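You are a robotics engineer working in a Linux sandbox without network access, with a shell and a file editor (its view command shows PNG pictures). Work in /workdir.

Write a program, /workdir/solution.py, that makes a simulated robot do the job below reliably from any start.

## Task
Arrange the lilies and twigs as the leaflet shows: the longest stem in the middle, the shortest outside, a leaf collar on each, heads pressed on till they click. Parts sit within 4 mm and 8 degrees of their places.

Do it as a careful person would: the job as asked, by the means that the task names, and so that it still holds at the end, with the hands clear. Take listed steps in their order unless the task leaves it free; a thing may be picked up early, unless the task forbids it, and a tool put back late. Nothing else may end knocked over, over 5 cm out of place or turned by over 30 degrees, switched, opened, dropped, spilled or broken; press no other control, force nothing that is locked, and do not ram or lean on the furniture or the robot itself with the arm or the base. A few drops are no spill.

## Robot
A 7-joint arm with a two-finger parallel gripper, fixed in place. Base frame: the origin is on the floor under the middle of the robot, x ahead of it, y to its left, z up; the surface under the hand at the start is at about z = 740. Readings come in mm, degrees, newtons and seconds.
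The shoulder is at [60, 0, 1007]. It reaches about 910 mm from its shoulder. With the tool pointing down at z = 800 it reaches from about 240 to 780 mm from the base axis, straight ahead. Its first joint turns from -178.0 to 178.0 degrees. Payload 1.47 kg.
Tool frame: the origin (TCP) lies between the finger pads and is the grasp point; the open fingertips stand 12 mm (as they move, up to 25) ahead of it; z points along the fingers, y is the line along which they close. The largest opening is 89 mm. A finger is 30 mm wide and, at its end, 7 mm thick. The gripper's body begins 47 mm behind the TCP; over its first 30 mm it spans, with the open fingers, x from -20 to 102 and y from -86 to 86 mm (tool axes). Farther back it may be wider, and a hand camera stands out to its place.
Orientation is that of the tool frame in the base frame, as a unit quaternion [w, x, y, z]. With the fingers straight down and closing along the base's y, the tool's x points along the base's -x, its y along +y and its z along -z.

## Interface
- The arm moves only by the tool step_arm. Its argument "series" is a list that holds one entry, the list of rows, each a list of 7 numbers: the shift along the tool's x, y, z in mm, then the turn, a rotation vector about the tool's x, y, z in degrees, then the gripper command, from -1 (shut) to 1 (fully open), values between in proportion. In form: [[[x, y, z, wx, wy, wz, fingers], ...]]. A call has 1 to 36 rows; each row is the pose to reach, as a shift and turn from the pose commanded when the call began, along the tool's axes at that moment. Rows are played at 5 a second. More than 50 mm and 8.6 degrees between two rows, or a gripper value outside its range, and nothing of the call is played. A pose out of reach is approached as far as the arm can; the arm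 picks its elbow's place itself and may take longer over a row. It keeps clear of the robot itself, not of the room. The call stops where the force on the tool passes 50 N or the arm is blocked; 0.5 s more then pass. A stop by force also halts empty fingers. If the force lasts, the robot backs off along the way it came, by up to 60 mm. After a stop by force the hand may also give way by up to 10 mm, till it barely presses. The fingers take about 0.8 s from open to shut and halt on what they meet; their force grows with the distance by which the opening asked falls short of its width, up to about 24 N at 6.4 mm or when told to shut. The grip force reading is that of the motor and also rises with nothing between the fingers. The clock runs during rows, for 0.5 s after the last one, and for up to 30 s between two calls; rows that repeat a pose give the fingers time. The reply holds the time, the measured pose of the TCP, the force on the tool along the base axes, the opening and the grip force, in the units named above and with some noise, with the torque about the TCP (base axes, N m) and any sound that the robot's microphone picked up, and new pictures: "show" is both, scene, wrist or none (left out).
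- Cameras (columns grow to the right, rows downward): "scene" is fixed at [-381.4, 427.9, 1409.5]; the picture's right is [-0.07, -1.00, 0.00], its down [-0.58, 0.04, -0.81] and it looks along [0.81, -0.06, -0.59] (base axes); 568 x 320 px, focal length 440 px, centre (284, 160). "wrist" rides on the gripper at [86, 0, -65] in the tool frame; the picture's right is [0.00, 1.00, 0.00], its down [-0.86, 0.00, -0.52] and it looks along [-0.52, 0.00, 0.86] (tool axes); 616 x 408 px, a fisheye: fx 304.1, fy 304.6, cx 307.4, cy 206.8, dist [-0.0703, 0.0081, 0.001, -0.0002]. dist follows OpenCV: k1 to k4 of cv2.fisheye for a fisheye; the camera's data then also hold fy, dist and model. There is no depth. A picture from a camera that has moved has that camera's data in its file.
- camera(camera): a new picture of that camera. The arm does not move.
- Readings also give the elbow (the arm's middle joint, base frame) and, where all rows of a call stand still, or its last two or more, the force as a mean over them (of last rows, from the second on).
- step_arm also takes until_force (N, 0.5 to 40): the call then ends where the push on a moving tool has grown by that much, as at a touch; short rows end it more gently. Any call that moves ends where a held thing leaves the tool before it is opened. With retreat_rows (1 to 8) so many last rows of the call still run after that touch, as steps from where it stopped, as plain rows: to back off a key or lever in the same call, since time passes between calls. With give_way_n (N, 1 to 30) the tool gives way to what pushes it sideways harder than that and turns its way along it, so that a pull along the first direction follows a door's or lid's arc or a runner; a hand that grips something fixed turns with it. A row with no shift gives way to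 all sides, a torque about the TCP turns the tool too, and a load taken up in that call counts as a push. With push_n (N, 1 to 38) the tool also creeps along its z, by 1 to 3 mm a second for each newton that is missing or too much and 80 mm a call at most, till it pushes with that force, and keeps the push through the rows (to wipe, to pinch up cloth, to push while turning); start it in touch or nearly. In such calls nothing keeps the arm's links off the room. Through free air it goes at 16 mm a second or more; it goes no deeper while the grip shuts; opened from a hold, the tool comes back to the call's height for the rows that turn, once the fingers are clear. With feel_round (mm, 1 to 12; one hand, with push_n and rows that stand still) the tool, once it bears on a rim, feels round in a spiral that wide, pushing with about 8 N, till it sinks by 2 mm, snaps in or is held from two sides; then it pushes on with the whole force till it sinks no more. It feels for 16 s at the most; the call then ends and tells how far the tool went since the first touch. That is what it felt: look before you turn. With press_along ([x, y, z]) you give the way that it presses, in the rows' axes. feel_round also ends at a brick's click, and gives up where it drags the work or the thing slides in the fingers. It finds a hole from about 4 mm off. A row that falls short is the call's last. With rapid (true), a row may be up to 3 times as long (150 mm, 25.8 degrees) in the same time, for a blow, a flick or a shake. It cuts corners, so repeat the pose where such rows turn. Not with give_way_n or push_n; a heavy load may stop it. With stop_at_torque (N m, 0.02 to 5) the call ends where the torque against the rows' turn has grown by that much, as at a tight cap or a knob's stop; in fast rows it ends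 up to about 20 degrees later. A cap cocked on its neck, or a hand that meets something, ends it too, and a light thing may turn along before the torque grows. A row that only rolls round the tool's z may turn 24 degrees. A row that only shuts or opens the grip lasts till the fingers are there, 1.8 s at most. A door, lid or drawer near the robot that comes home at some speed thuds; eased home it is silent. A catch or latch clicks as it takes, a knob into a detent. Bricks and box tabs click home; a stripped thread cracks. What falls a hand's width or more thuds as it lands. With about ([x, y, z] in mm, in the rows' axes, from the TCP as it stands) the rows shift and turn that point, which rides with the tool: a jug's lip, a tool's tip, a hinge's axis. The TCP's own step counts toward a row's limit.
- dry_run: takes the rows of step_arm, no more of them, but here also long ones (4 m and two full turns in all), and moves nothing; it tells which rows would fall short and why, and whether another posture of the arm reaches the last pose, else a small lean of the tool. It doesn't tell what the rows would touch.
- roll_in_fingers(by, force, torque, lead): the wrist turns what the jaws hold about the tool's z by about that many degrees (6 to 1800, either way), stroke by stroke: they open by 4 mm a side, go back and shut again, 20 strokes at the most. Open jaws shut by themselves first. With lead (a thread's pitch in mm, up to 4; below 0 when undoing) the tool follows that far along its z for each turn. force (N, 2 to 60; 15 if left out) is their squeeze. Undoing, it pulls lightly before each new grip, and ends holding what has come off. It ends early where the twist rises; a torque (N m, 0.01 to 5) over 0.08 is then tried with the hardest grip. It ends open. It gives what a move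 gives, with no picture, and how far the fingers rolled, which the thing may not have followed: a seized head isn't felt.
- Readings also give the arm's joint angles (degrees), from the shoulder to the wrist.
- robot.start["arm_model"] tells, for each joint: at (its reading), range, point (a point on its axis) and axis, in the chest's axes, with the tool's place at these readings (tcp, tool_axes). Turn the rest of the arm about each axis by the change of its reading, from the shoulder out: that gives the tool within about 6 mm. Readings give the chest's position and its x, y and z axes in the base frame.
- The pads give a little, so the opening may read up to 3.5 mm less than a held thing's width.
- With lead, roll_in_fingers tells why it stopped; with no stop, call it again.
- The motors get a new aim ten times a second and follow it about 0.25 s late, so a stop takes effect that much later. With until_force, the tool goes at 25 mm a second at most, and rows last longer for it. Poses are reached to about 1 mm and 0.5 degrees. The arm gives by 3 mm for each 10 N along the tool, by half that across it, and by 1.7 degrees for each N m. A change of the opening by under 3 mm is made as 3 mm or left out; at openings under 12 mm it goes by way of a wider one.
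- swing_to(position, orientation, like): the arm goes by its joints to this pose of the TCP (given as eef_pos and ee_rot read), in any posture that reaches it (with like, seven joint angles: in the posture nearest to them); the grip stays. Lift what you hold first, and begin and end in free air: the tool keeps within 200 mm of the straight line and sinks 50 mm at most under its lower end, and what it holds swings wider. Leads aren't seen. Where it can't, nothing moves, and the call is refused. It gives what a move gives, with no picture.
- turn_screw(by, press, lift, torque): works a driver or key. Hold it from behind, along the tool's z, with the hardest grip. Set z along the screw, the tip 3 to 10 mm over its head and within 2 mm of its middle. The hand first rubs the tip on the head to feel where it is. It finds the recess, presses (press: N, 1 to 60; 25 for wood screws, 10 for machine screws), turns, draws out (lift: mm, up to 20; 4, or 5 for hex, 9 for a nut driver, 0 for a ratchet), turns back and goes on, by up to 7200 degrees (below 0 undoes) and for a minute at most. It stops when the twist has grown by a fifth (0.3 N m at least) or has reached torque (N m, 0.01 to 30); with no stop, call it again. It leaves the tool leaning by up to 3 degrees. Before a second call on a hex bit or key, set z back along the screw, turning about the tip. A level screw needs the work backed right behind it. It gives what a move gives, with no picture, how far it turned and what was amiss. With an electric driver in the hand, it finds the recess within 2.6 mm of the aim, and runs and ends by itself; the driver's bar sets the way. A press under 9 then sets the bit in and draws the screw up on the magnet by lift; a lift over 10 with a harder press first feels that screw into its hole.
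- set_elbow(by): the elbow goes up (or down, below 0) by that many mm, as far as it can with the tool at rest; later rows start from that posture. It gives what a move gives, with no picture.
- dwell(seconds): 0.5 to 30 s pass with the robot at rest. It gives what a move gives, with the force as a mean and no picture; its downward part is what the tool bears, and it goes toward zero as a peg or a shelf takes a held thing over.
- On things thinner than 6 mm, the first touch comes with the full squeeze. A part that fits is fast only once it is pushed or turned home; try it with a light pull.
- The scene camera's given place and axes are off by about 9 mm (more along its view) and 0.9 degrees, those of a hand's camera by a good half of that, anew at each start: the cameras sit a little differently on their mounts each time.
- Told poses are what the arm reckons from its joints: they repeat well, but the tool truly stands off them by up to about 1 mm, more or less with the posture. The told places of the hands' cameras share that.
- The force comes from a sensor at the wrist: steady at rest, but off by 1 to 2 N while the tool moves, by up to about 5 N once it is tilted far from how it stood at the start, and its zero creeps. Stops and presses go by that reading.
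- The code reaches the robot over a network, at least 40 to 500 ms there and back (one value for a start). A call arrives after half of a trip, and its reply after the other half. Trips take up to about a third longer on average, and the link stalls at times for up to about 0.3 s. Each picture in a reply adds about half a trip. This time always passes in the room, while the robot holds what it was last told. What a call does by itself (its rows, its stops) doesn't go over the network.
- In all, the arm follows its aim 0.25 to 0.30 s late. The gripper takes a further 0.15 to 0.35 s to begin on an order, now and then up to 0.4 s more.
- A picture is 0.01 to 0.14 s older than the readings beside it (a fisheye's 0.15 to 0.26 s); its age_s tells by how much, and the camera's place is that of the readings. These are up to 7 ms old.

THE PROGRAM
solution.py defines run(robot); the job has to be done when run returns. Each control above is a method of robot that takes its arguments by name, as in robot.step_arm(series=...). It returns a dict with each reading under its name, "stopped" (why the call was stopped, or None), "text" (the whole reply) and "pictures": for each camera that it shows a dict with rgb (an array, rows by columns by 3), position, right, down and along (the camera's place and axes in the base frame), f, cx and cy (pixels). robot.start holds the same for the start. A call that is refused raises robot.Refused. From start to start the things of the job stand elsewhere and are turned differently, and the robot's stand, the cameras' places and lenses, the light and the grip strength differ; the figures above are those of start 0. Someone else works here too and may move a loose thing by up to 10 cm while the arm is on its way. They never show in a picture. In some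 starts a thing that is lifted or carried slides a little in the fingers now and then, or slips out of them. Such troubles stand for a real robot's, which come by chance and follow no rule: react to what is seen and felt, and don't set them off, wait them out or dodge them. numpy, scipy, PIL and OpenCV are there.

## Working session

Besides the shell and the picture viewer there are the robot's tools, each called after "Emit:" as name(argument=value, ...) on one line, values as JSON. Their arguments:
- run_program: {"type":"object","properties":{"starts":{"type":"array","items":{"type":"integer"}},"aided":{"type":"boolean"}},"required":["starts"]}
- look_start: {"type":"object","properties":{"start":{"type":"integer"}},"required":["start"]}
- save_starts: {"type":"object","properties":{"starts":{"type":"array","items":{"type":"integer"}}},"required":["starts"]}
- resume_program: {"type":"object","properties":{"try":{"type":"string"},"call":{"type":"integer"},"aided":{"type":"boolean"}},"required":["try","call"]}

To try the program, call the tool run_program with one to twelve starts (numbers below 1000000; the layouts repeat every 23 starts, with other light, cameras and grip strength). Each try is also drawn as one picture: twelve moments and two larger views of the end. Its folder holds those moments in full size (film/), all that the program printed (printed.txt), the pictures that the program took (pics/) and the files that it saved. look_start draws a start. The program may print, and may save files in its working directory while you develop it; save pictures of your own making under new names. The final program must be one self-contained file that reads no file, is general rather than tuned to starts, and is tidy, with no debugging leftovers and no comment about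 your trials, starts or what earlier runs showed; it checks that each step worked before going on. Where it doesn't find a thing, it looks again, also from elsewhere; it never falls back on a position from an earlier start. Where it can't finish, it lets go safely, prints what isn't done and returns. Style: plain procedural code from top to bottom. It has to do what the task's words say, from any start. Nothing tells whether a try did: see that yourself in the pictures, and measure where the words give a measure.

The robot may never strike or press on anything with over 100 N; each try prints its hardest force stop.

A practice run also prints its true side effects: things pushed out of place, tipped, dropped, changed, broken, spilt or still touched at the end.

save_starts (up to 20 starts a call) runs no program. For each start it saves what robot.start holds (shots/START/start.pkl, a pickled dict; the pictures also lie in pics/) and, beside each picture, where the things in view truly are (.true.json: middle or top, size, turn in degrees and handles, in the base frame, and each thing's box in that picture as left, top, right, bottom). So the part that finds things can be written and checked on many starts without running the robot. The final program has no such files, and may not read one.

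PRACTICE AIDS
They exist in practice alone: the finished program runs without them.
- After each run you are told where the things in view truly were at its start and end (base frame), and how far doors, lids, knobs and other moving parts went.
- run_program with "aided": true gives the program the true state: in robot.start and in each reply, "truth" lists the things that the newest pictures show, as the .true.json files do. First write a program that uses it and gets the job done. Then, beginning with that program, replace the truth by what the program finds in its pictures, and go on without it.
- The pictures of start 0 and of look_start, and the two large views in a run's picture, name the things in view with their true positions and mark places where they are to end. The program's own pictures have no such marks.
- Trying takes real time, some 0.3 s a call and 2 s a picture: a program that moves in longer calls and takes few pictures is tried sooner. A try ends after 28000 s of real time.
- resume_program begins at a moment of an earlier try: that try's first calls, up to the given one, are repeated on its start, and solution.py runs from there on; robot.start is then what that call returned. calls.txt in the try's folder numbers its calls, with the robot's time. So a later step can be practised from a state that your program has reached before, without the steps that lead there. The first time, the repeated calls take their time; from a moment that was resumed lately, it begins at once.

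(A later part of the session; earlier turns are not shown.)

```bash
cd /workdir && cat src/p7.py
```

```text
# ---------------------------------------------------------------- taking a part

# How unsure a part's seat in the fingers is, when it is snug and when it has slid.
IN_HAND_SPREADS = {"twig": ((0.8, 0.5, 0.7, 1.5, 0.5, 5), (1, 0.7, 3, 2, 0.7, 8)),
                   "stem": ((0.7, 0.3, 0.7, 0.4, 0.7, 0), (2, 0.4, 5, 0.7, 3, 0)),
                   "collar": ((0.8, 0.3, 0.5, 0.7, 1.2, 2), (4, 0.5, 3, 4, 10, 8)),
                   "head": ((1, 0.5, 1, 1.5, 2, 0.7), (4, 0.7, 4, 3, 10, 2))}


def see_part(part, views, spread):
    """Measures a loose part afresh; one that fits badly may have been turned over or aside."""
    others = all_but(part)
    clear = unconfused(views, part)
    if match(shape_at(part.kind, part.pose), part.pose, clear)[1] < 0.5:
        clear = views
    pose, score = refit(part.kind, part.pose, clear, spread, 2 * spread)
    log_fit('part', part.kind, part.pose, pose, score, clear)  #D
    if score < max(GOOD_MATCH[part.kind] + 0.15, SURE_MATCH[part.kind]) and part.step is None:
        known, S.parts = S.parts, others[:]
        find_parts(views, middle_of(part), 50)
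        for found in S.parts[len(others):]:
            near = norm(middle_of(found) - middle_of(part)) < 45
            if found.kind == part.kind and near and found.score > score + 0.08:
                pose, score = found.pose, found.score
                log_fit('anew', part.kind, part.pose, pose, score, clear)  #D
        S.parts = known
    latest, seen = match(shape_at(part.kind, pose), pose, clear[-1:])
    if score < FAIR_MATCH or seen > 0.25 and latest < POOR_MATCH:
        lose(part)
        raise Trouble(f"the {NAMES[part.kind]} is not where it was")
    part.pose = pose


def approach(part, grasp, places):
    """Brings the open fingers near the part, looking at it on the way; gives the grasp to use."""
    if not 15 < S.order < 35:
        ready_fingers(25)
    views, from_sides = [], []
    if part.kind in RODS and part.pose[2, 2] < 0.7:
        from_sides = look_around(middle_of(part), 280, (-50, 50), tilt=35)
    for attempt in range(4):
        travel(grasp.tool @ shift(z=-70), grasp.joints, grasp.tool)
        if views:
            set_fingers(grasp.opening)
            views = views[:2] + [look(grasp.tool @ shift(z=-42))]
            see_part(part, from_sides + views, 1)
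        else:
            views = look_twice(grasp.tool @ shift(z=-70))
            check_fixtures(views)
            review(views, middle_of(part))
            if part not in S.parts:
                raise Trouble(f"the {NAMES[part.kind]} has been moved")
            see_part(part, from_sides + views, 3)
        before, grasp = grasp, plan_grasp(part, places, grasp)
        if grasp is None:
            raise Trouble(f"the {NAMES[part.kind]} cannot be taken as it lies")
        distance, angle = apart(before.tool, grasp.tool)
        if len(views) == 3 and distance < 8 and angle < 12 and grasp.width == before.width:
            return grasp
        if angle > 60 and attempt < 2:
            views = []
    travel(grasp.tool @ shift(z=-70), grasp.joints, grasp.tool)
    set_fingers(grasp.opening)
    return grasp


def grip(part, grasp, places):
    """Closes the fingers on a part, with a grasp that lets it be put at one of the places."""
    part.failures += 1
    grasp = approach(part, grasp, places)
    part.tried.append(grasp.style)
    check_arm_room(grasp.tool)
    go(grasp.tool @ shift(z=-36))
    feel_toward(grasp.tool, 5)
    if apart(tool_pose(), grasp.tool)[0] > 4:
        raise Trouble(f"the fingers met something on their way to the {NAMES[part.kind]}")
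    set_fingers(0)
    log('gap', S.gap, grasp.width, vec6(inv(grasp.tool) @ tool_pose()))  #D
    slack = min(2.5 + 0.08 * grasp.width, 4)
    if not -slack < S.gap - grasp.width < (1.3 if part.kind == "collar" and places.direct else slack):
        set_fingers(grasp.opening)
        raise Trouble(f"the fingers did not close on the {NAMES[part.kind]} as planned")
    S.parts.remove(part)
    short = (inv(tool_pose()) @ grasp.tool)[:3, 3] * [1, 0, 1]
    S.load = Record(kind=part.kind, part=part, grasp=grasp, direct=places.direct, failures=0, hover=None,
                    in_hand=pose_of(short) @ grasp.in_hand)


def take(part, grasp, places):
    """Grips a part and lifts it clear."""
    grip(part, grasp, places)
    way = part.pose[:3, 2] if part.pose[2, 2] > 0.9 else UP
    height = 75 if over_fixture("stand", part.pose[None, :3, 3])[0] else 55
    if not feel_toward(pose_of(height * way) @ tool_pose(), 8, 5):
        raise Trouble(f"the {NAMES[part.kind]} caught on something")


def seen_from_hand(views):
    """The views in the tool's frame, with what may hide a rod in the fingers marked as unknown."""
    views = without(views, S.parts) if S.load.kind in RODS else views
    return [Record(**{**vars(view), "told": S.camera}) for view in views]


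def see_load(views):
    """Measures how the part sits in the fingers; a rod that is seen end on cannot be measured.

    A head or a collar is told from its background by what the views have in common."""
    shape, before, pivot = SHAPES[S.load.kind], S.load.in_hand, S.load.grasp.pivot
    still = seen_from_hand(views)
    if S.load.kind not in RODS:
        still = [Record(lens=views[0].lens, told=S.camera, maps=np.min([v.maps for v in views], 0),
                        known=np.min([v.known for v in views], 0))]
    elif unit((inv(before @ pivot) @ S.camera)[:3, 3])[2] > cos(15):
        return
    snug, slid = IN_HAND_SPREADS[SORTS[S.load.kind]]
    poses = [fit(shape, before, still, snug, pivot=pivot, trust=0.004),
             fit(shape, fit(shape, before, still, slid, band=3, pivot=pivot, trust=0.004), still,
                 snug, pivot=pivot, trust=0.002)]
    scores = [match(shape, pose, still)[0] for pose in poses]
    S.load.in_hand = poses[int(scores[1] > scores[0] + 0.05)]
    log_fit('load', S.load.kind, before, S.load.in_hand, scores, views)  #D


def see_foot(views):
    """Measures how a twig that is held near its top has turned in the fingers, by its foot.

    Its bark is hard to tell from the stand's wood, except by the very shade that it shows."""
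    before, pivot = S.load.in_hand, S.load.grasp.pivot
    if S.load.kind != "twig" or pivot[2, 3] < 120:
        return
    views = seen_from_hand(views)
    column, row = to_pixels(views[0].lens, apply(inv(eye_of(views[0])) @ before,
                                                 [vectors(0, 0, np.arange(12, 40))]))
    shade = np.median([pixel_values(view.lens["rgb"], column, row) for view in views], (0, 1, 2))
    for view in views:
        view.maps = np.float32([255 * ramp(norm(view.lens["rgb"] - shade, axis=-1), 30, 10)])
    pose = fit(SHAPES["foot"], before, views, (0, 0, 0, 0.3, 1.2, 0), pivot=pivot, trust=0.015)
    score = match(SHAPES["foot"], pose, views)[0]
    if score > POOR_MATCH:
        S.load.in_hand = pose
    log_fit('foot', 'twig', before, pose, (score, *(pose - before)[:3, 3]), views)  #D


# ---------------------------------------------------------------- checking what is in place

def parts_in(socket):
    return [part for part in S.parts if part.step is not None and STEPS[part.step][1] == socket]


def see_stand(views):
    """Measures the stand afresh by its sockets, if enough of them show well.

    It is sought near its known place first, and farther off if it does not show there."""
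    shape, before, needed = SHAPES["sockets"], S.fixtures["stand"], 0.115
    if match(shape, before, views)[1] * len(views) < 0.8:
        return
    scores = []  #D
    for spread in (0, 5, 14):
        pose = before
        if spread > 5:
            pose = fit(SHAPES["stand"], pose, views, (spread, spread, 0, 0, 0, 4), 10)
        if spread:
            pose = fit(shape, pose, views, (5, 5, 0, 0, 0, 1.5), 8, band=3)
        pose = fit(shape, pose, views, (1.2, 1.2, 0, 0, 0, 0.3), 10, trust=0.003)
        score, seen = match(shape, pose, views)
        scores.append(score)  #D
        if score > needed + 0.003 * spread and seen * len(views) > 0.8:
            S.fixtures["stand"], needed = pose, score + 0.01
        if spread and needed > 0.16:
            break
    log_fit('stand', 'stand', before, S.fixtures["stand"], (*scores, seen * len(views)), views)  #D


def see_socket(socket, views):
    """Shifts the stand so that it fits best at this empty socket."""
    shape, before = SHAPES["socket"], S.fixtures["stand"] @ SOCKETS[socket]
    pose = fit(shape, before, views, (2.5, 2.5, 0, 0, 0, 0), 6, band=2.2)
    pose = fit(shape, pose, views, (0.8, 0.8, 0, 0, 0, 0), 8)
    score, seen = match(shape, pose, views)
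    if score > 0.2 and seen > 0.3:
        S.fixtures["stand"] = shift(*(pose - before)[:2, 3]) @ S.fixtures["stand"]
    log('  socket', socket, (pose - before)[:3, 3], '%.2f %.2f' % (score, seen))  #D


def see_placed(part, views):
    """Measures a part that is in place, which may lean a little in its socket.

    A rod takes along what it carries. Gives how well the part shows, and whether enough of it
    is in view to judge by."""
    kind, socket, _ = STEPS[part.step]
    stand, before, views = S.fixtures["stand"], place_of(part), unconfused(views, part)
    shape, hole = shape_at(kind, before), stand @ SOCKETS[socket]
    pivot = shift(z=SOCKET_DEPTH / 2 - (inv(place_of(stem_in(socket))) @ before)[2, 3])
    spread = (0.7, 0.7, 0, 1.8, 1.8, 0) if kind in RODS else (1, 1, 2, 1.2, 1.2, 5)
    pose = fit(shape, before, views, spread, pivot=pivot, trust=0.003)
    lean = angle_between(pose[:3, 2], hole[:3, 2])
    if kind in RODS and lean > 4.5:
        pose = between(hole @ turn(z=bearing((inv(hole) @ pose)[:3, 0])), pose, [3 / lean])[0]
        pose = fit(shape, pose, views, (0.7, 0.7, 0, 0.8, 0.8, 0), pivot=pivot, trust=0.003)
    if kind == "collar" and match(shape, pose, views)[0] < GOOD_MATCH[kind]:
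        spin, height = combinations(np.arange(0, 180, 10), np.arange(0, 40, 8))
        other = max(nominal_pose(part.step) @ shift(z=height) @ turn(z=spin),
                    key=lambda trial: np.prod(match(shape, trial, views)))
        other = fit(shape, other, views, spread, pivot=pivot, trust=0.003)
        pose = other if match(shape, other, views)[0] > GOOD_MATCH[kind] else pose
    score, seen = match(shape, pose, views)
    in_view = seen * len(views) > 0.3
    if score > FAIR_MATCH and in_view and angle_between(pose[:3, 2], hole[:3, 2]) < 7:
        carry(parts_in(socket) if kind in RODS else [part], inv(stand) @ pose @ inv(part.pose))
    log_fit('placed%d' % socket, kind, before, pose, (score, seen, *(misfit(part) if kind not in RODS else ())), views)  #D
    return score, in_view


def misfit(part):
    """How much too high a collar or a head sits, and how far it is turned off its direction."""
    error, period = inv(nominal_pose(part.step)) @ place_of(part), 180 if part.kind == "collar" else 60
    return error[2, 3], (bearing(error[:3, 0]) + period / 2) % period - period / 2


def is_askew(part):
    """Whether a collar in place needs turning; more is let pass once the head is on above it."""
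    if part.kind != "collar" or part.step is None:
        return False
    height, twist = misfit(part)
    return height > 3.5 or abs(twist) > (6.5 if len(parts_in(STEPS[part.step][1])) > 2 else 4.5)


def confirm(part, views):
    """Makes sure that a part is in its place, in doubt by looks from the sides; else it is lost."""
    score, in_view = see_placed(part, views)
    if score > FAIR_MATCH and in_view and not is_askew(part):
        return
    score, in_view = see_placed(part, look_around(middle_of(part), 230, (-45, 45), tilt=45))
    if score < 0.26 and in_view:
        for gone in parts_in(STEPS[part.step][1]) if part.kind in RODS else [part]:
            lose(gone)
        raise Trouble(f"a {NAMES[part.kind]} is not in its place")


def inspect():
    """Looks over the arrangement; a stem that carries something shows by that."""
    views = look_around(point_of(S.fixtures["stand"], z=120), 330, (-40, 40), tilt=35)
    check_fixtures(views)
    if S.alarmed:
        see_stand(views)
    for part in [part for part in S.parts if part.step is not None]:
        if part.kind not in STEM_LENGTH or len(parts_in(STEPS[part.step][1])) == 1:
            confirm(part, views)
    S.alarmed = False


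# ---------------------------------------------------------------- putting a part in place

# How far to aim toward the hand and across at first: thin things look a little nearer than they are.
FIRST_OFFSETS = {"twig": (-0.4, 0), "stem": (-0.6, 0), "collar": (-0.6, 0), "head": (-2.1, 0)}


def see_place(step, views, close=False):
    """Measures the socket or the stem that is to take the part in the fingers."""
    (kind, socket, _), views = STEPS[step], without_load(views)
    see_stand(views)
    if kind not in RODS:
        score, in_view = see_placed(stem_in(socket), views)
        if score < 0.26 and in_view:
            confirm(stem_in(socket), [])
            raise Trouble("the stem was hard to see")
    elif close:
        see_socket(socket, views)


def plan_for_load(places):
    plan = plan_put(S.load, S.load.grasp, S.load.in_hand, places)
    if plan is None:
        S.load.failures += 2
        raise Trouble(f"the {NAMES[S.load.kind]} cannot be put down as it is held")
    S.load.hover = plan.hover
    return plan


def tool_over(plan, height=0.0):
    """The tool's pose that holds the part this far over its place."""
    return pose_of(height * plan.way) @ plan.pose @ inv(S.load.in_hand)


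def height_over(plan):
    return (tool_pose()[:3, 3] - tool_over(plan)[:3, 3]) @ plan.way


def line_up(step):
    """Brings the part just over its place, looking at both on the way; gives the plan."""
    plan = plan_for_load(places_for(step))
    for _ in range(3):
        travel(plan.hover, plan.joints, tool_over(plan))
        views = look_twice(plan.hover)
        check_fixtures(views)
        see_load(views)
        see_place(step, views)
        before, plan = plan, plan_for_load(places_for(step))
        if apart(before.hover, plan.hover)[1] < 20:
            break
    travel(plan.hover, plan.joints, tool_over(plan))
    check_arm_room(tool_over(plan))
    relative = inv(nominal_pose(step)) @ plan.pose
    for _ in range(3):
        near = tool_over(plan, plan.entry + 15)
        views = views[:2] + look_twice(near, 20)
        see_load(views[2:])
        see_foot(views)
        see_place(step, views, close=True)
        plan.pose = nominal_pose(step) @ relative
        if apart(near, tool_over(plan, plan.entry + 15))[0] < 7:
            break
    return plan


def engage(plan):
    """Lowers the part until it has gone in, trying a little aside whenever it meets the rim.

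    The trials begin about where the last parts of its sort went in."""
    kind, aim, usual = S.load.kind, plan.pose, S.offsets[SORTS[S.load.kind]]
    across = unit(np.cross(plan.way, tool_pose()[:3, 1]))
    sideways = np.array([across, np.cross(plan.way, across)])
    inside = 8 if kind == "collar" else plan.entry - min(12, 0.45 * plan.entry)
    lattice = np.transpose(combinations(range(-2, 3), range(-2, 3))) @ [[1.6, 0], [0.8, 1.39]]
    for offset in sorted(lattice, key=lambda offset: norm(offset * [1, 1.3] + [0.1, 0]))[:13]:
        plan.pose = pose_of((usual + offset) @ sideways) @ aim
        go(tool_over(plan, plan.entry + 7))
        free = feel_toward(tool_over(plan, -6 if kind in HEADS else -2), 4.5, 2)
        log('engage', usual + offset, free, 'height %.1f of %.1f' % (height_over(plan), plan.entry), S.reading['force'])  #D
        beside = kind in HEADS and free and not S.clicked and height_over(plan) < -4
        if height_over(plan) < inside and not beside:
            S.offsets[SORTS[kind]] = usual + 0.4 * offset
            return
        go(tool_over(plan, max(plan.entry, height_over(plan)) + 7), until_force=30)
        if beside:
            break
    raise Trouble(f"the {NAMES[kind]} does not go in")


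def press_home(plan):
    """Presses a head on, harder and harder until it clicks or slides in the fingers; eases off."""
    aim = tool_pose()
    for depth in () if S.clicked else (10, 4, 4, 4, 4):
        push, height = pose_of(-depth * plan.way), height_over(plan)
        free = feel_toward(push @ tool_pose(), 25, 0.5)
        aim = push @ aim if free else tool_pose()
        log('press', free, S.clicked, 'height %.1f' % height_over(plan), S.reading['force'])  #D
        if S.clicked or height_over(plan) < min(-3, height - 0.8 * depth):
            break
    play(inv(aim) @ tool_pose(), 5)
    if not S.clicked:
        go(tool_over(plan, plan.entry + 25), until_force=30)
        raise Trouble("the head did not click")


def stand_upright(socket):
    """Brings the lily whose head is in the fingers onto the axis of its upright socket."""
    pivot, stem = point_of(S.fixtures["stand"] @ SOCKETS[socket], z=SOCKET_DEPTH / 2), stem_in(socket)
    axis = unit(point_of(tool_pose() @ S.load.in_hand, z=HEAD_HEIGHT) - pivot)
    raising = pose_of(pivot) @ turn(*np.degrees(np.cross(axis, UP))) @ pose_of(-pivot)
    log('upright', np.degrees(np.cross(axis, UP)))  #D
    feel_toward(raising @ tool_pose(), 5, 1.5)
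    carry(parts_in(socket), SOCKETS[socket] @ turn(z=bearing(stem.pose[:3, 0])) @ inv(stem.pose))


def draw_away(end):
    """Draws the empty hand toward this pose, as far as the arm reaches with ease."""
    way = between(tool_pose(), end, np.linspace(0.5, 1, 6))
    feel_toward(way[np.nonzero(reach_left(way) > 6)[0].max(initial=0)], 6, 5)


def enter(part, pose, step):
    """Notes where a part has been left: loose at this pose, or in the place of this step."""
    if step is not None:
        spin = bearing((inv(nominal_pose(step)) @ pose)[:3, 0])
        pose = inv(S.fixtures["stand"]) @ nominal_pose(step) @ turn(z=spin)
    part.pose, part.step, part.failures = pose, step, 0
    S.parts.append(part)


def let_go(plan, step=None):
    """Opens the fingers and draws the hand away; gives the part."""
    load, S.load, S.setbacks = S.load, None, []
    enter(load.part, tool_pose() @ load.in_hand, step)
    set_fingers(load.grasp.opening)
    here = tool_pose()
    draw_away(here @ shift(z=-65) if plan.along_tool else pose_of(65 * plan.way) @ here)
    return load.part


def check_placed(part):
    views = look_twice(tool_pose())
    see_stand(views)
    confirm(part, views)


def put(step):
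    """Puts the part in the fingers in its place and checks it there."""
    kind, socket, _ = STEPS[step]
    plan, load = line_up(step), S.load
    S.clicked = False
    try:
        engage(plan)
        if kind in HEADS:
            press_home(plan)
            if SOCKETS[socket][2, 2] > cos(1):
                stand_upright(socket)
    except Trouble:
        if S.load:
            raise
        S.load = load    # it has slipped, and may well have dropped into its place
    part = let_go(plan, step)
    check_placed(part)
    if kind in HEADS and not S.clicked:
        part.pose, part.step = place_of(part), None


def straighten(collar):
    """Turns a collar to its direction by pushing a leaf, which also lets it slide down."""
    def next_nudge():
        height, twist = misfit(collar)
        plan = plan_nudge(collar, 10 if height > 3.5 and abs(twist) < 4.5 else -twist)
        if plan is None:
            raise Trouble("a leaf collar sits askew and cannot be reached")
        travel(plan.hover, plan.joints, plan.push[0])
        return plan

    collar.failures += 1
    ready_fingers(0)
    views = look_twice(next_nudge().hover)
    check_fixtures(views)
    see_stand(views)
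    see_placed(collar, views)
    if not is_askew(collar) and abs(misfit(collar)[1]) < 4.5:
        return
    plan = next_nudge()
    if not feel_toward(plan.push[0], 4):
        raise Trouble("the fingers met something on their way to a leaf")
    send(inv(tool_pose()) @ plan.push[1:], until_force=4)
    collar.pose = collar.pose @ turn(z=plan.angle)
    go(plan.off, 10)
    draw_away(plan.off @ shift(z=-55))
    check_placed(collar)


# ---------------------------------------------------------------- making parts easier to take

def set_aside():
    """Puts the part in the fingers back in the rack, or down on a free spot of the table."""
    plan = plan_for_load(spare_places(S.load.part))
    for _ in range(2):
        travel(plan.hover, plan.joints, tool_over(plan))
        views = look_twice(plan.hover, 20)
        see_load(views)
        see_foot(views)
        before, plan = plan, plan_for_load(spare_places(S.load.part))
        if apart(before.hover, plan.hover)[0] < 60:
            break
    travel(plan.hover, plan.joints, tool_over(plan))
    check_arm_room(tool_over(plan))
    if plan.entry:
        engage(plan)
    else:
        go(tool_over(plan, 10))
        feel_toward(tool_over(plan, -14), 4, 2)
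    let_go(plan)


def move_aside(part):
    """Lays a part where it is easy to take; tells whether there was a way to do so."""
    step, in_place = part.step, part.pose
    part.pose, part.step = place_of(part), None
    try:
        places = spare_places(part)
        grasp = plan_grasp(part, places)
        if grasp is None:
            return False
        take(part, grasp, places)
    finally:
        if step is not None and part in S.parts:
            part.pose, part.step = in_place, step
    set_aside()
    return True


def free_up(parts):
    """Lays one of these parts better, if need be after moving away what hems it in."""
    for part in parts:
        if move_aside(part):
            return
    for part in parts:
        see_part(part, look_around(middle_of(part), 280, (-40, 40), tilt=35), 3)

        def distance(other):
            return norm((middle_of(other) - middle_of(part))[:2]) - 40 * (other.kind in RODS)
        near = [other for other in S.parts if other is not part and distance(other) < 100
                and (other.step is None or other.kind == "twig")]
        for other in sorted(near, key=distance):
            if move_aside(other) and move_aside(part):
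                return
    lose(parts[0])
    raise Trouble(f"no {NAMES[parts[0].kind]} can be taken as it lies")


def in_the_way(part):
    """Whether a loose part lies on the stand, or would be hard to take once the rods stand there."""
    if part.step is not None or part.failures > 2:
        return False
    if over_fixture("stand", hull_points(part.kind, part.pose)).any():
        return True
    near = over_fixture("stand", middle_of(part)[None], 140)[0]
    if not near or next_step() > 0 or part.kind in RODS or part.tried:
        return False
    known = S.parts
    S.parts = known + rods_in_place()
    cost = min((grasp.cost for grasp in feasible_grasps(part, direct=True)), default=np.inf)
    S.parts = known
    return cost > 90


# ---------------------------------------------------------------- the job

def fetch(step):
    """Takes a part for this step, or else makes one easier to take."""
    kind, places = STEPS[step][0], places_for(step)
    if not loose_parts(kind):
        search_table(kind)
    options = [(plan_grasp(part, places), part) for part in loose_parts(kind) if part.failures < 3]
    options = [(grasp.total + 60 * part.failures, grasp, part) for grasp, part in options if grasp]
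    if not options:
        return free_up(sorted(loose_parts(kind), key=lambda part: part.failures))
    _, grasp, part = min(options, key=lambda option: option[0])
    if kind not in HEADS or grasp.put.exact or part.tried or not move_aside(part):
        take(part, grasp, places)


def next_step():
    return min(set(range(len(STEPS) + 1)) - {part.step for part in S.parts})


def askew_collars():
    return [part for part in S.parts if is_askew(part)]


def advance(step):
    """Does the next thing that the job calls for; tells whether all is done."""
    if S.alarmed:
        inspect()
    if S.load and not (S.load.direct and S.load.failures < 3 and step < len(STEPS)
                       and S.load.kind == STEPS[step][0]):
        return set_aside()
    if not S.load:
        search_last_seen()
        for collar in askew_collars():
            if collar.failures < 5:
                return straighten(collar)
        for part in filter(in_the_way, S.parts[:]):
            if move_aside(part):
                return False
        if step == len(STEPS):
            inspect()
            return all(collar.failures >= 5 for collar in askew_collars())
        fetch(step)
    if S.load:
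        put(step)
    return False


def work():
    """Goes through the leaflet's steps, beginning a step again whenever it does not work out."""
    tries, setback = np.zeros(len(STEPS) + 1, int), None
    while tries[step := next_step()] < 25:
        tries[step] += 1
        try:
            log_step(step)  #D
            if setback:
                setback = None
                back_away()
            if advance(step):
                log('tries', tries.tolist())  #D
                return
        except (Trouble, S.robot.Refused, ValueError) as trouble:
            log('TROUBLE', trouble, __import__('traceback').format_exc() if isinstance(trouble, ValueError) else '')  #D
            setback = trouble
            if S.load:
                S.load.failures += 1
                S.setbacks += [] if S.load.hover is None else [S.load.hover]
    raise Trouble(setback or "a step took too many tries")


def let_go_safely():
    """Puts down whatever is still held and takes the hand up out of the way."""
    for action in (set_aside, put_down_here):
        if S.load:
            with suppress(Trouble, S.robot.Refused):
                back_away()
                action()
    with suppress(Trouble, S.robot.Refused):
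        if clearance(tool_pose()[None])[0] < 40:
            look_around(point_of(S.fixtures["stand"], z=120), 400)


def put_down_here():
    feel_toward(shift(z=S.table - tool_pose()[2, 3]) @ tool_pose(), 4, 8)
    let_go(Record(way=UP, along_tool=True))


def report():
    placed = {part.step for part in S.parts}
    for step, (kind, socket, _) in enumerate(STEPS):
        if step not in placed:
            print(f"Not done: the {NAMES[kind]} at socket {socket + 1}.")
    for collar in askew_collars():
        print(f"Not done: the leaf collar at socket {STEPS[collar.step][1] + 1} sits askew.")
    if next_step() == len(STEPS) and not askew_collars():
        print("All twigs, stems, collars and heads are in place.")


def begin(robot):
    S.robot, S.load, S.clicked, S.alarmed = robot, None, False, False
    note(robot.start)
    S.order, S.arm = FULL_GAP, arm_model(robot.start)
    S.camera, S.mount = inv(tool_pose()) @ told_eye(robot.start["pictures"]["wrist"]), np.eye(4)
    S.table, S.fixtures, S.parts, S.last_seen, S.setbacks = 740, {}, [], [], []
    S.floor, S.outline, S.holes = S.table + 280, np.zeros((0, 2)), np.zeros((0, 4, 4))
    S.offsets = dict(FIRST_OFFSETS)


def run(robot):
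    begin(robot)
    try:
        first_survey()
        work()
    except (Trouble, robot.Refused) as trouble:
        print(f"Giving up: {trouble}.")
    if "stand" in S.fixtures:
        let_go_safely()
    report()
```

```bash
cd /workdir && cat src/p5.py
```

```text
# ---------------------------------------------------------------- moving

def tool_pose():
    w, x, y, z = S.reading["ee_rot"]
    return pose_of(S.reading["eef_pos"], Rotation.from_quat([x, y, z, w]).as_matrix())


def posture():
    return np.array(S.reading["joint angles"], float)


def note(reply):
    """Takes in the readings of a reply, and notices when the fingers have lost their part."""
    S.reading, S.gap = reply, reply["finger_gap"]
    heard = " ".join(line for line in reply["text"].splitlines() if line.startswith("heard"))
    S.clicked |= "snap" in heard or "click" in heard
    S.alarmed |= "thud" in heard
    log_reply(reply)  #D
    if S.load and (S.gap < 0.7 * S.load.grasp.width - 2.5 or "left" in (reply["stopped"] or "")):
        kind, S.load = S.load.kind, None
        S.last_seen.append((kind, tool_pose()[:3, 3]))
        raise Trouble(f"the {NAMES[kind]} slipped out of the fingers")


def send(steps, **options):
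    """Plays these steps, each a pose in the frame of the tool as it stands."""
    rows = np.column_stack([steps[:, :3, 3], rotation_vector(steps),
                            np.full(len(steps), 2 * S.order / FULL_GAP - 1)])
    note(S.robot.step_arm(series=[rows.tolist()], **options))


def play(step, pace=30, rest=0, **options):
    """Moves straight on by this step, pace mm in each row, then rests for some rows."""
    distance, angle = apart(np.eye(4), step)
    count = min(int(max(distance, 5 * angle) / pace) + 1, 36 - rest)
    send(between(np.eye(4), step, np.minimum(np.arange(1, count + rest + 1) / count, 1)), **options)


def check_arrival(goal):
    if S.reading["stopped"] or apart(tool_pose(), goal)[0] > 8:
        S.alarmed |= "force" in (S.reading["stopped"] or "")
        raise Trouble("the arm did not get where it was sent")


def go(goal, pace=30, rest=1, **options):
    """Goes straight to the goal through free air; gently where that leads close by something."""
    here = tool_pose()
    if apart(here, goal)[0] > 3 and clearance(line(here, goal)).min() < 18:
        options.setdefault("until_force", 10)
    play(inv(here) @ goal, pace, rest, **options)
    check_arrival(goal)


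def feel_toward(goal, force, pace=3):
    """Goes gently toward the goal; tells whether it got there without meeting anything."""
    play(inv(tool_pose()) @ goal, pace, until_force=force)
    return not S.reading["stopped"]


def set_fingers(gap):
    S.order = gap
    play(np.eye(4), rest=3)


def follow(poses, joints):
    """The postures that the arm takes up by itself along these poses, or None if it cannot."""
    postures = [joints]
    for pose in poses[::-5][::-1]:
        (after,), (reached,) = solve(pose[None], postures[-1], 8, margin=0)
        if not reached or np.abs(after - postures[-1]).max() > 35:
            return None
        postures.append(after)
    return np.array(postures)


def keeps_off_base(poses):
    radius = norm(poses[:, :2, 3], axis=1)
    return radius.min() > min(200, radius[0] - 4)


def straight_way(poses, joints, margin):
    """The posture at the end of a way that is free and within reach, or None."""
    free = keeps_off_base(poses) and clearance(poses).min() > margin
    postures = follow(poses, joints) if free else None
    if postures is None:
        return None
    distance = arm_distance(postures)
    return postures[-1] if distance.min() > min(distance[0] - 3, 8) else None


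def room_at(poses):
    """The margin to keep on short ways that begin or end at these poses."""
    return np.clip(clearance(np.array(poses)).min() - 1.5, 0.2, 5)


def exits_after(back, slants, pose, joints):
    """Ways out into free air that lead this far back along the tool, then up at these slants."""
    margin, corner, ways = room_at([pose]), pose @ shift(z=-back), []
    at_first = min(clearance(pose[None])[0] - 1.5, margin)
    start = straight_way(line(pose, corner), joints, at_first)
    for slant in slants if start is not None else ():
        here, reached = corner, start
        for rise in (0, 40, 90, 150, 220, 300):
            end = pose_of(rise * (UP + slant)) @ corner
            reached = straight_way(line(here, end), reached, margin if back + rise > 50 else at_first)
            if reached is None:
                break
            if (rise or not slant.any()) and clearance(end[None])[0] > 20:
                ways.append((back + rise * (1 + norm(slant)), [corner] * bool(back) + [end], reached))
            here = end
    return ways


def exits(pose, joints):
    """Ways from a pose out into free air: their lengths, corners and last postures."""
    angle = bearing(-pose[:3, 3]) + np.arange(0, 360, 45)
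    slants = np.vstack([np.zeros(3), 0.7 * vectors(cos(angle), sin(angle), 0)])
    return ([way for back in (0, 50) for way in exits_after(back, slants[:2], pose, joints)]
            or [way for back in (0, 50, 110) for way in exits_after(back, slants, pose, joints)])


def ready_fingers(gap):
    """Sets the empty fingers to this opening, after going where they have room for that."""
    def has_room(pose):
        return min(clearance(pose[None], trial)[0] for trial in np.linspace(S.gap, gap, 5)) > 5

    if not has_room(tool_pose()):
        ways = [way for way in exits(tool_pose(), posture()) if has_room(way[1][-1])]
        go_by(min(ways, key=lambda way: way[0], default=(0, []))[1])
    before = S.order
    set_fingers(gap)
    if S.gap > gap + 4:
        set_fingers(before)
        raise Trouble("there was something between the fingers")


def swing_is_free(start, end, arm_margin):
    joints = np.linspace(start, end, int(np.abs(end - start).max() / 2.5) + 2)
    for samples in (joints[::6], joints):
        tools = forward(samples)[0]
        if (not keeps_off_base(tools) or clearance(tools).min() < 15
                or arm_distance(samples).min() < arm_margin):
            return False
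    return True


def arc_between(start, end):
    """The way of the tool when the joints turn evenly between two postures."""
    return forward(np.linspace(start, end, int(2 * np.abs(end - start).max()) + 2))[0]


def swing(arc):
    """Leads the tool along an arc."""
    distance, angle = apart(arc[:-1], arc[1:])
    rows = np.cumsum(np.maximum(distance / 32, angle / 5.5)).astype(int)
    arc = arc[1:][np.diff(rows, append=-1) != 0]
    for piece in np.array_split(arc, len(arc) // 25 + 1):
        send(inv(tool_pose()) @ piece)
        check_arrival(piece[-1])


def go_by(corners):
    for pose in corners:
        if apart(tool_pose(), pose)[0] > 2:
            go(pose, rest=0)


def arm_room(joints, way):
    """The least distance of the arm from everything, along a way that begins in this posture."""
    postures = follow(way, joints)
    return -np.inf if postures is None else arm_distance(postures).min()


def will_do(joints, planned, onward):
    """Whether a posture leaves the arm about as much room on the way onward as the planned one."""
    return arm_room(joints, onward) >= min(arm_room(planned, onward) - 4, 12)


def swing_by_joints(end):
    """Turns the joints evenly to this posture, in stages; tells whether the robot would."""
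    stages = np.linspace(posture(), end, int(np.abs(end - posture()).max() / 40) + 2)[1:]
    log('untwist', posture(), end)  #D
    for stage, tool in zip(stages, forward(stages)[0]):
        x, y, z, w = Rotation.from_matrix(tool[:3, :3]).as_quat().tolist()
        try:
            note(S.robot.swing_to(position=tool[:3, 3].tolist(), orientation=[w, x, y, z],
                                  like=stage.tolist()))
        except S.robot.Refused:
            log('  refused', posture(), stage, __import__('sys').exc_info()[1])  #D
            return False
        check_arrival(tool)
    return True


def route(goal, joints, onward):
    """Rises as little as is needed, swings over and comes down at the goal, if there is a way.

    Where the arm would not by itself take up a posture fit for the way onward, it is led to one."""
    ways_out, ways_in = exits(tool_pose(), posture()), exits(goal, joints)
    if not ways_out or not ways_in:
        return False
    margin = min(15, arm_distance(np.array([way[2] for way in ways_out])).max() - 3)
    pairs = sorted(product(ways_out, ways_in), key=lambda pair: pair[0][0] + pair[1][0])
    free = (pair for pair in pairs[:150] if swing_is_free(pair[0][2], pair[1][2], margin))
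    for (_, out, start), (_, back, end) in islice(free, 1):
        arc, corners = arc_between(start, end), [*back[::-1], goal]
        postures = follow(np.vstack([arc[::4], *map(line, corners, corners[1:])]), start)
        go_by(out)
        if (postures is not None and arm_distance(postures).min() >= min(margin, 5)
                and np.diff(strain(np.array([joints, postures[-1]]))) < 18
                and will_do(postures[-1], joints, onward)):
            swing(arc)
        elif not swing_by_joints(end):
            return False
        go_by(corners[1:])
        return True
    return False


def travel(goal, joints, then=None):
    """Brings the tool to the goal in about this posture, clear of all that is known, and so that
    it can then go straight on to another pose; if need be by way of a pose high over the table."""
    here, onward = tool_pose(), line(goal, goal if then is None else then)
    distance, angle = apart(here, goal)
    if distance < 150 and angle < 45:
        there = distance + angle < 2
        end = posture() if there else straight_way(line(here, goal), posture(), room_at([here, goal]))
        if end is not None and will_do(end, joints, onward):
            return None if there else go(goal, rest=0)
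    if route(goal, joints, onward):
        return None
    hubs = np.array([[joints[0], -14, joints[2], 87, 0, 106, joints[6]],
                     [bearing(goal[:3, 3]), -14, 0, 87, 0, 106, 0],
                     [bearing(here[:3, 3]), -14, 0, 87, 0, 106, 0]])
    for hub, pose in zip(hubs, forward(hubs)[0]) if exits(goal, joints) else ():
        log('hub', hub)  #D
        if route(pose, hub, pose[None]) and route(goal, joints, onward):
            return None
    S.setbacks += [goal, goal]
    raise Trouble("there is no free way to the next place")


def setback_cost(poses):
    """The cost of these poses of the tool for having led to trouble since the last success."""
    return sum(30 * ((distance < 40) & (angle < 25))
               for distance, angle in (apart(failed, poses) for failed in S.setbacks))


def check_arm_room(goal):
    if arm_room(posture(), line(tool_pose(), goal)) < -2:
        raise Trouble("the arm has no room to go on")


def back_away():
    """Draws the hand back from whatever it is near."""
    here = tool_pose()
    ends = [here @ shift(z=-45), shift(z=45) @ here, shift(z=30) @ here @ shift(z=-30)]
    feel_toward(max(ends, key=lambda end: clearance(line(here, end)[1:]).clip(None, 8).mean()), 10, 5)


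# ---------------------------------------------------------------- looking

def picture_at(pose):
    go(pose, rest=2, show="wrist")
    return S.reading["pictures"]["wrist"]


def look(pose):
    view = hand_view(picture_at(pose), S.gap)
    log_view(view)  #D
    return view


def look_twice(pose, base=32):
    """Two views from round a pose, well apart across the line of sight if there is room."""
    margin, sight, views = room_at([pose]), (pose @ S.camera)[:3, 2], []
    for x, y, back, rise in ((0, 1, 0, 0), (0, -1, 0, 0), (0, 1, 0, 1), (0, -1, 0, 1), (0, 1, 1, 0),
                             (0, -1, 1, 0), (0, 0, 0, 0), (-1, 0, 1, 0), (1, 0, 0, 0), (0, 0, 2, 0),
                             (0, 1, 0, 2), (0, -1, 0, 2), (0, 0, 0, 2), (0, 0, 0, 3), (0, 0, 3, 0)):
        trial = shift(z=30 * rise) @ pose @ shift(base * x, base * y, -30 * back)
        if views and norm(np.cross(trial[:3, 3] - views[0].tool[:3, 3], sight)) < 0.8 * base:
            continue
        ways = [line(tool_pose(), trial), np.vstack([line(tool_pose(), pose), line(pose, trial)])]
        for k, way in enumerate(ways):
            if straight_way(np.vstack([way, line(trial, pose)]), posture(), margin) is not None:
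                if k:
                    go(pose, rest=0)
                views.append(look(trial))
                break
        if len(views) == 2:
            return views
    return (views or [look(pose)]) + [look(pose)]


def facing(point, heading, tilt, distance):
    """The tool's poses from which the camera has the point in the middle of its picture."""
    sight = S.camera[:3, 3] + np.multiply.outer(distance, S.camera[:3, 2])
    return pose_of(point) @ hand_axes(heading, tilt) @ pose_of(-sight)


def visit(poses, costs):
    """Travels to the best of these poses that is free and within reach; None if there is none."""
    free = np.nonzero((clearance(poses) > 25) & (reach_left(poses) > 0)
                      & (norm(poses[:, :2, 3], axis=1) > 240))[0]
    free = free[np.argsort(costs[free])[:40]]
    if not len(free):
        return None
    joints, effort = best_postures(poses[free, None])
    for k in np.argsort(effort + costs[free])[:2]:
        if np.isfinite(effort[k]):
            try:
                travel(poses[free[k]], joints[k])
                return poses[free[k]]
            except Trouble:
                if S.reading["stopped"]:
                    raise
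    return None


def without_load(views):
    """The views with the part in the fingers marked as unknown."""
    if not S.load:
        return views
    return [blank_out(view, [piece for piece, _ in pieces_of(S.load.kind, view.tool @ S.load.in_hand)])
            for view in views]


def look_around(point, distance, headings=(0,), tilt=20):
    """Pairs of views of a place, from about this far and from about these sides."""
    views = []
    for heading in headings:
        swerve, lean, farther = combinations([0, -25, 25, -50, 50], [0, -18, 18, 36], [0, 60, 130, 220])
        pose = visit(facing(point, bearing(point) + heading + swerve, tilt + lean, distance + farther),
                     0.4 * np.abs(swerve) + 0.6 * np.abs(lean) + 0.3 * farther)
        if pose is not None:
            views += look_twice(pose, distance / 5)
    return without_load(views)


def ring_pictures(offset):
    """Pictures looking down from two arcs over the table."""
    pictures = []
    for radius, pitch, inset, order in ((400, 34, 20, 1), (640, 24, 130, -1)):
        angles = np.arange(-120, 121, 5.0)
        angles = angles[depth_in(S.outline, radius * vectors(cos(angles), sin(angles), 0)) > inset]
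        if not len(angles):
            continue
        angles = np.linspace(angles[0], angles[-1], int(np.ceil(np.ptp(angles) / pitch)) + 1)
        for angle in angles[::order] + offset * pitch:
            tilt = np.array([31, 20, 8, 42, 20])
            axes = hand_axes(angle, tilt) @ shift(*-S.camera[:3, 3])
            eyes = turn(z=angle) @ shift(radius - np.array([0, 0, 0, 0, 60]), 0, S.table + 450)
            pose = visit(pose_of(eyes[:, :3, 3]) @ axes, np.abs(tilt - 31.0) + [0, 0, 0, 0, 30])
            if pose is not None:
                pictures.append(picture_at(pose))
    return pictures


def survey_views(pictures):
    """Views of these pictures, with the camera's tint and the table's outline judged from them."""
    S.cast = colour_cast(pictures)
    views = [hand_view(picture, S.gap) for picture in pictures]
    S.outline = find_table(views)
    return views


def find_fixtures(views):
    for name in FOOTPRINTS:
        pose = find_fixture(name, views, (500, 0), 800)
        if pose is not None:
            S.fixtures[name] = pose


def first_survey():
    """Learns the hand's camera, the table, the fixtures and the parts."""
    top = shift(z=max(0, S.table + 390 - tool_pose()[2, 3])) @ tool_pose()
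    pictures = [picture_at(top @ turn(z=angle)) for angle in (0, 45, -45)]
    survey_views(pictures)
    for offset in (0, 0.4, -0.3):
        pictures += ring_pictures(offset)
        S.mount = calibrate(pictures)
        find_fixtures(survey_views(pictures))
        if len(S.fixtures) == len(FOOTPRINTS):
            break
    else:
        raise Trouble("the " + " and the ".join(set(FOOTPRINTS) - set(S.fixtures)) + " cannot be found")
    centre = S.fixtures["stand"][:3, 3]
    for heading, tilt in ((-70, 10), (0, 15), (70, 10)):
        swerve, distance = combinations([0, -20, 20], [390, 450, 520])
        pose = visit(facing(centre, bearing(centre) + heading + swerve, tilt, distance),
                     np.abs(swerve) + 0.2 * distance)
        if pose is not None:
            pictures.append(picture_at(pose))
    S.mount = calibrate(pictures)
    views = survey_views(pictures)
    find_fixtures(views)
    find_parts(views, np.array([450, 0, 0]), 950)
    S.floor = S.table
    S.holes = np.array([inv(S.fixtures["rack"]) @ part.pose for part in S.parts if part.score > 0.5
                        and shape_at(part.kind, part.pose) is not SHAPES[part.kind]]).reshape(-1, 4, 4)
    log_world()  #D


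def shows(views, point):
    """The views that have the point near, in the picture and not behind a fixture."""
    return [view for view in best_views(views, point, len(views))
            if norm(eye_of(view)[:3, 3] - point) < 520
            and solid_distance(np.linspace(point + 10 * UP, eye_of(view)[:3, 3], 40)).min() > 0]


def is_gone(part, views):
    """Whether the views show plainly that the part is not where it was."""
    pose = place_of(part)
    shape = shape_at(part.kind, pose)
    views = shows(views, middle_of(part))[:4]
    if len(views) < 2 or max(match(shape, pose, [view])[0] for view in views) > 0.3:
        return False
    views = without(views, all_but(part))
    return match(shape, pose, views)[1] > 0.45 and refit(part.kind, pose, views, 2, 4)[1] < 0.27


def check_fixtures(views):
    """Finds again any fixture that the views show to have been moved."""
    for name in ("stand", "rack", "board"):
        before = S.fixtures[name]
        near = shows(views, point_of(before, z=HEIGHTS[name]))
        score, seen = match(SHAPES[name], before, near)
        if seen < 0.4 or score > 0.22:
            continue
        log('fixture doubt', name, score, seen)  #D
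        around = look_around(before[:3, 3], 430, (0, 50))
        needed = max(0.2, match(SHAPES[name], before, around)[0] + 0.1)
        after = find_fixture(name, around, before[:3, 3], 150, needed)
        if after is not None and apart(before, after)[0] > 4:
            carry([part for part in S.parts if part.step is None
                   and over_fixture(name, middle_of(part)[None])[0]], after @ inv(before))
            S.fixtures[name] = after
            raise Trouble(f"the {name} has been moved")


def review(views, centre, radius=170):
    """Brings what is known of the loose parts round a place up to date."""
    for part in [part for part in S.parts if part.step is None]:
        distance = norm((middle_of(part) - centre)[:2])
        if distance < radius and is_gone(part, views):
            log('gone', part.kind, middle_of(part))  #D
            lose(part)
    if any(map(missing, NAMES)):
        find_parts(views, centre, radius + 40)


def search_last_seen():
    """Looks for the parts that were lost, round the places where that happened."""
    while S.last_seen:
        kind, (x, y, _) = S.last_seen.pop()
        point = np.array([x, y, S.table + 20])
        for distance, headings, radius in ((330, (0,), 200), (420, (-55, 55), 330)):
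            if missing(kind):
                review(look_around(point, distance, headings), point, radius)


def search_table(kind):
    """Looks all over the table for a part of this kind."""
    offset = np.random.default_rng(int(S.reading["t"])).uniform(-0.4, 0.4)
    views = [hand_view(picture, S.gap) for picture in ring_pictures(offset)]
    review(views, np.array([450, 0, 0]), 950)
    if not loose_parts(kind):
        raise Trouble(f"no {NAMES[kind]} is to be seen")
```

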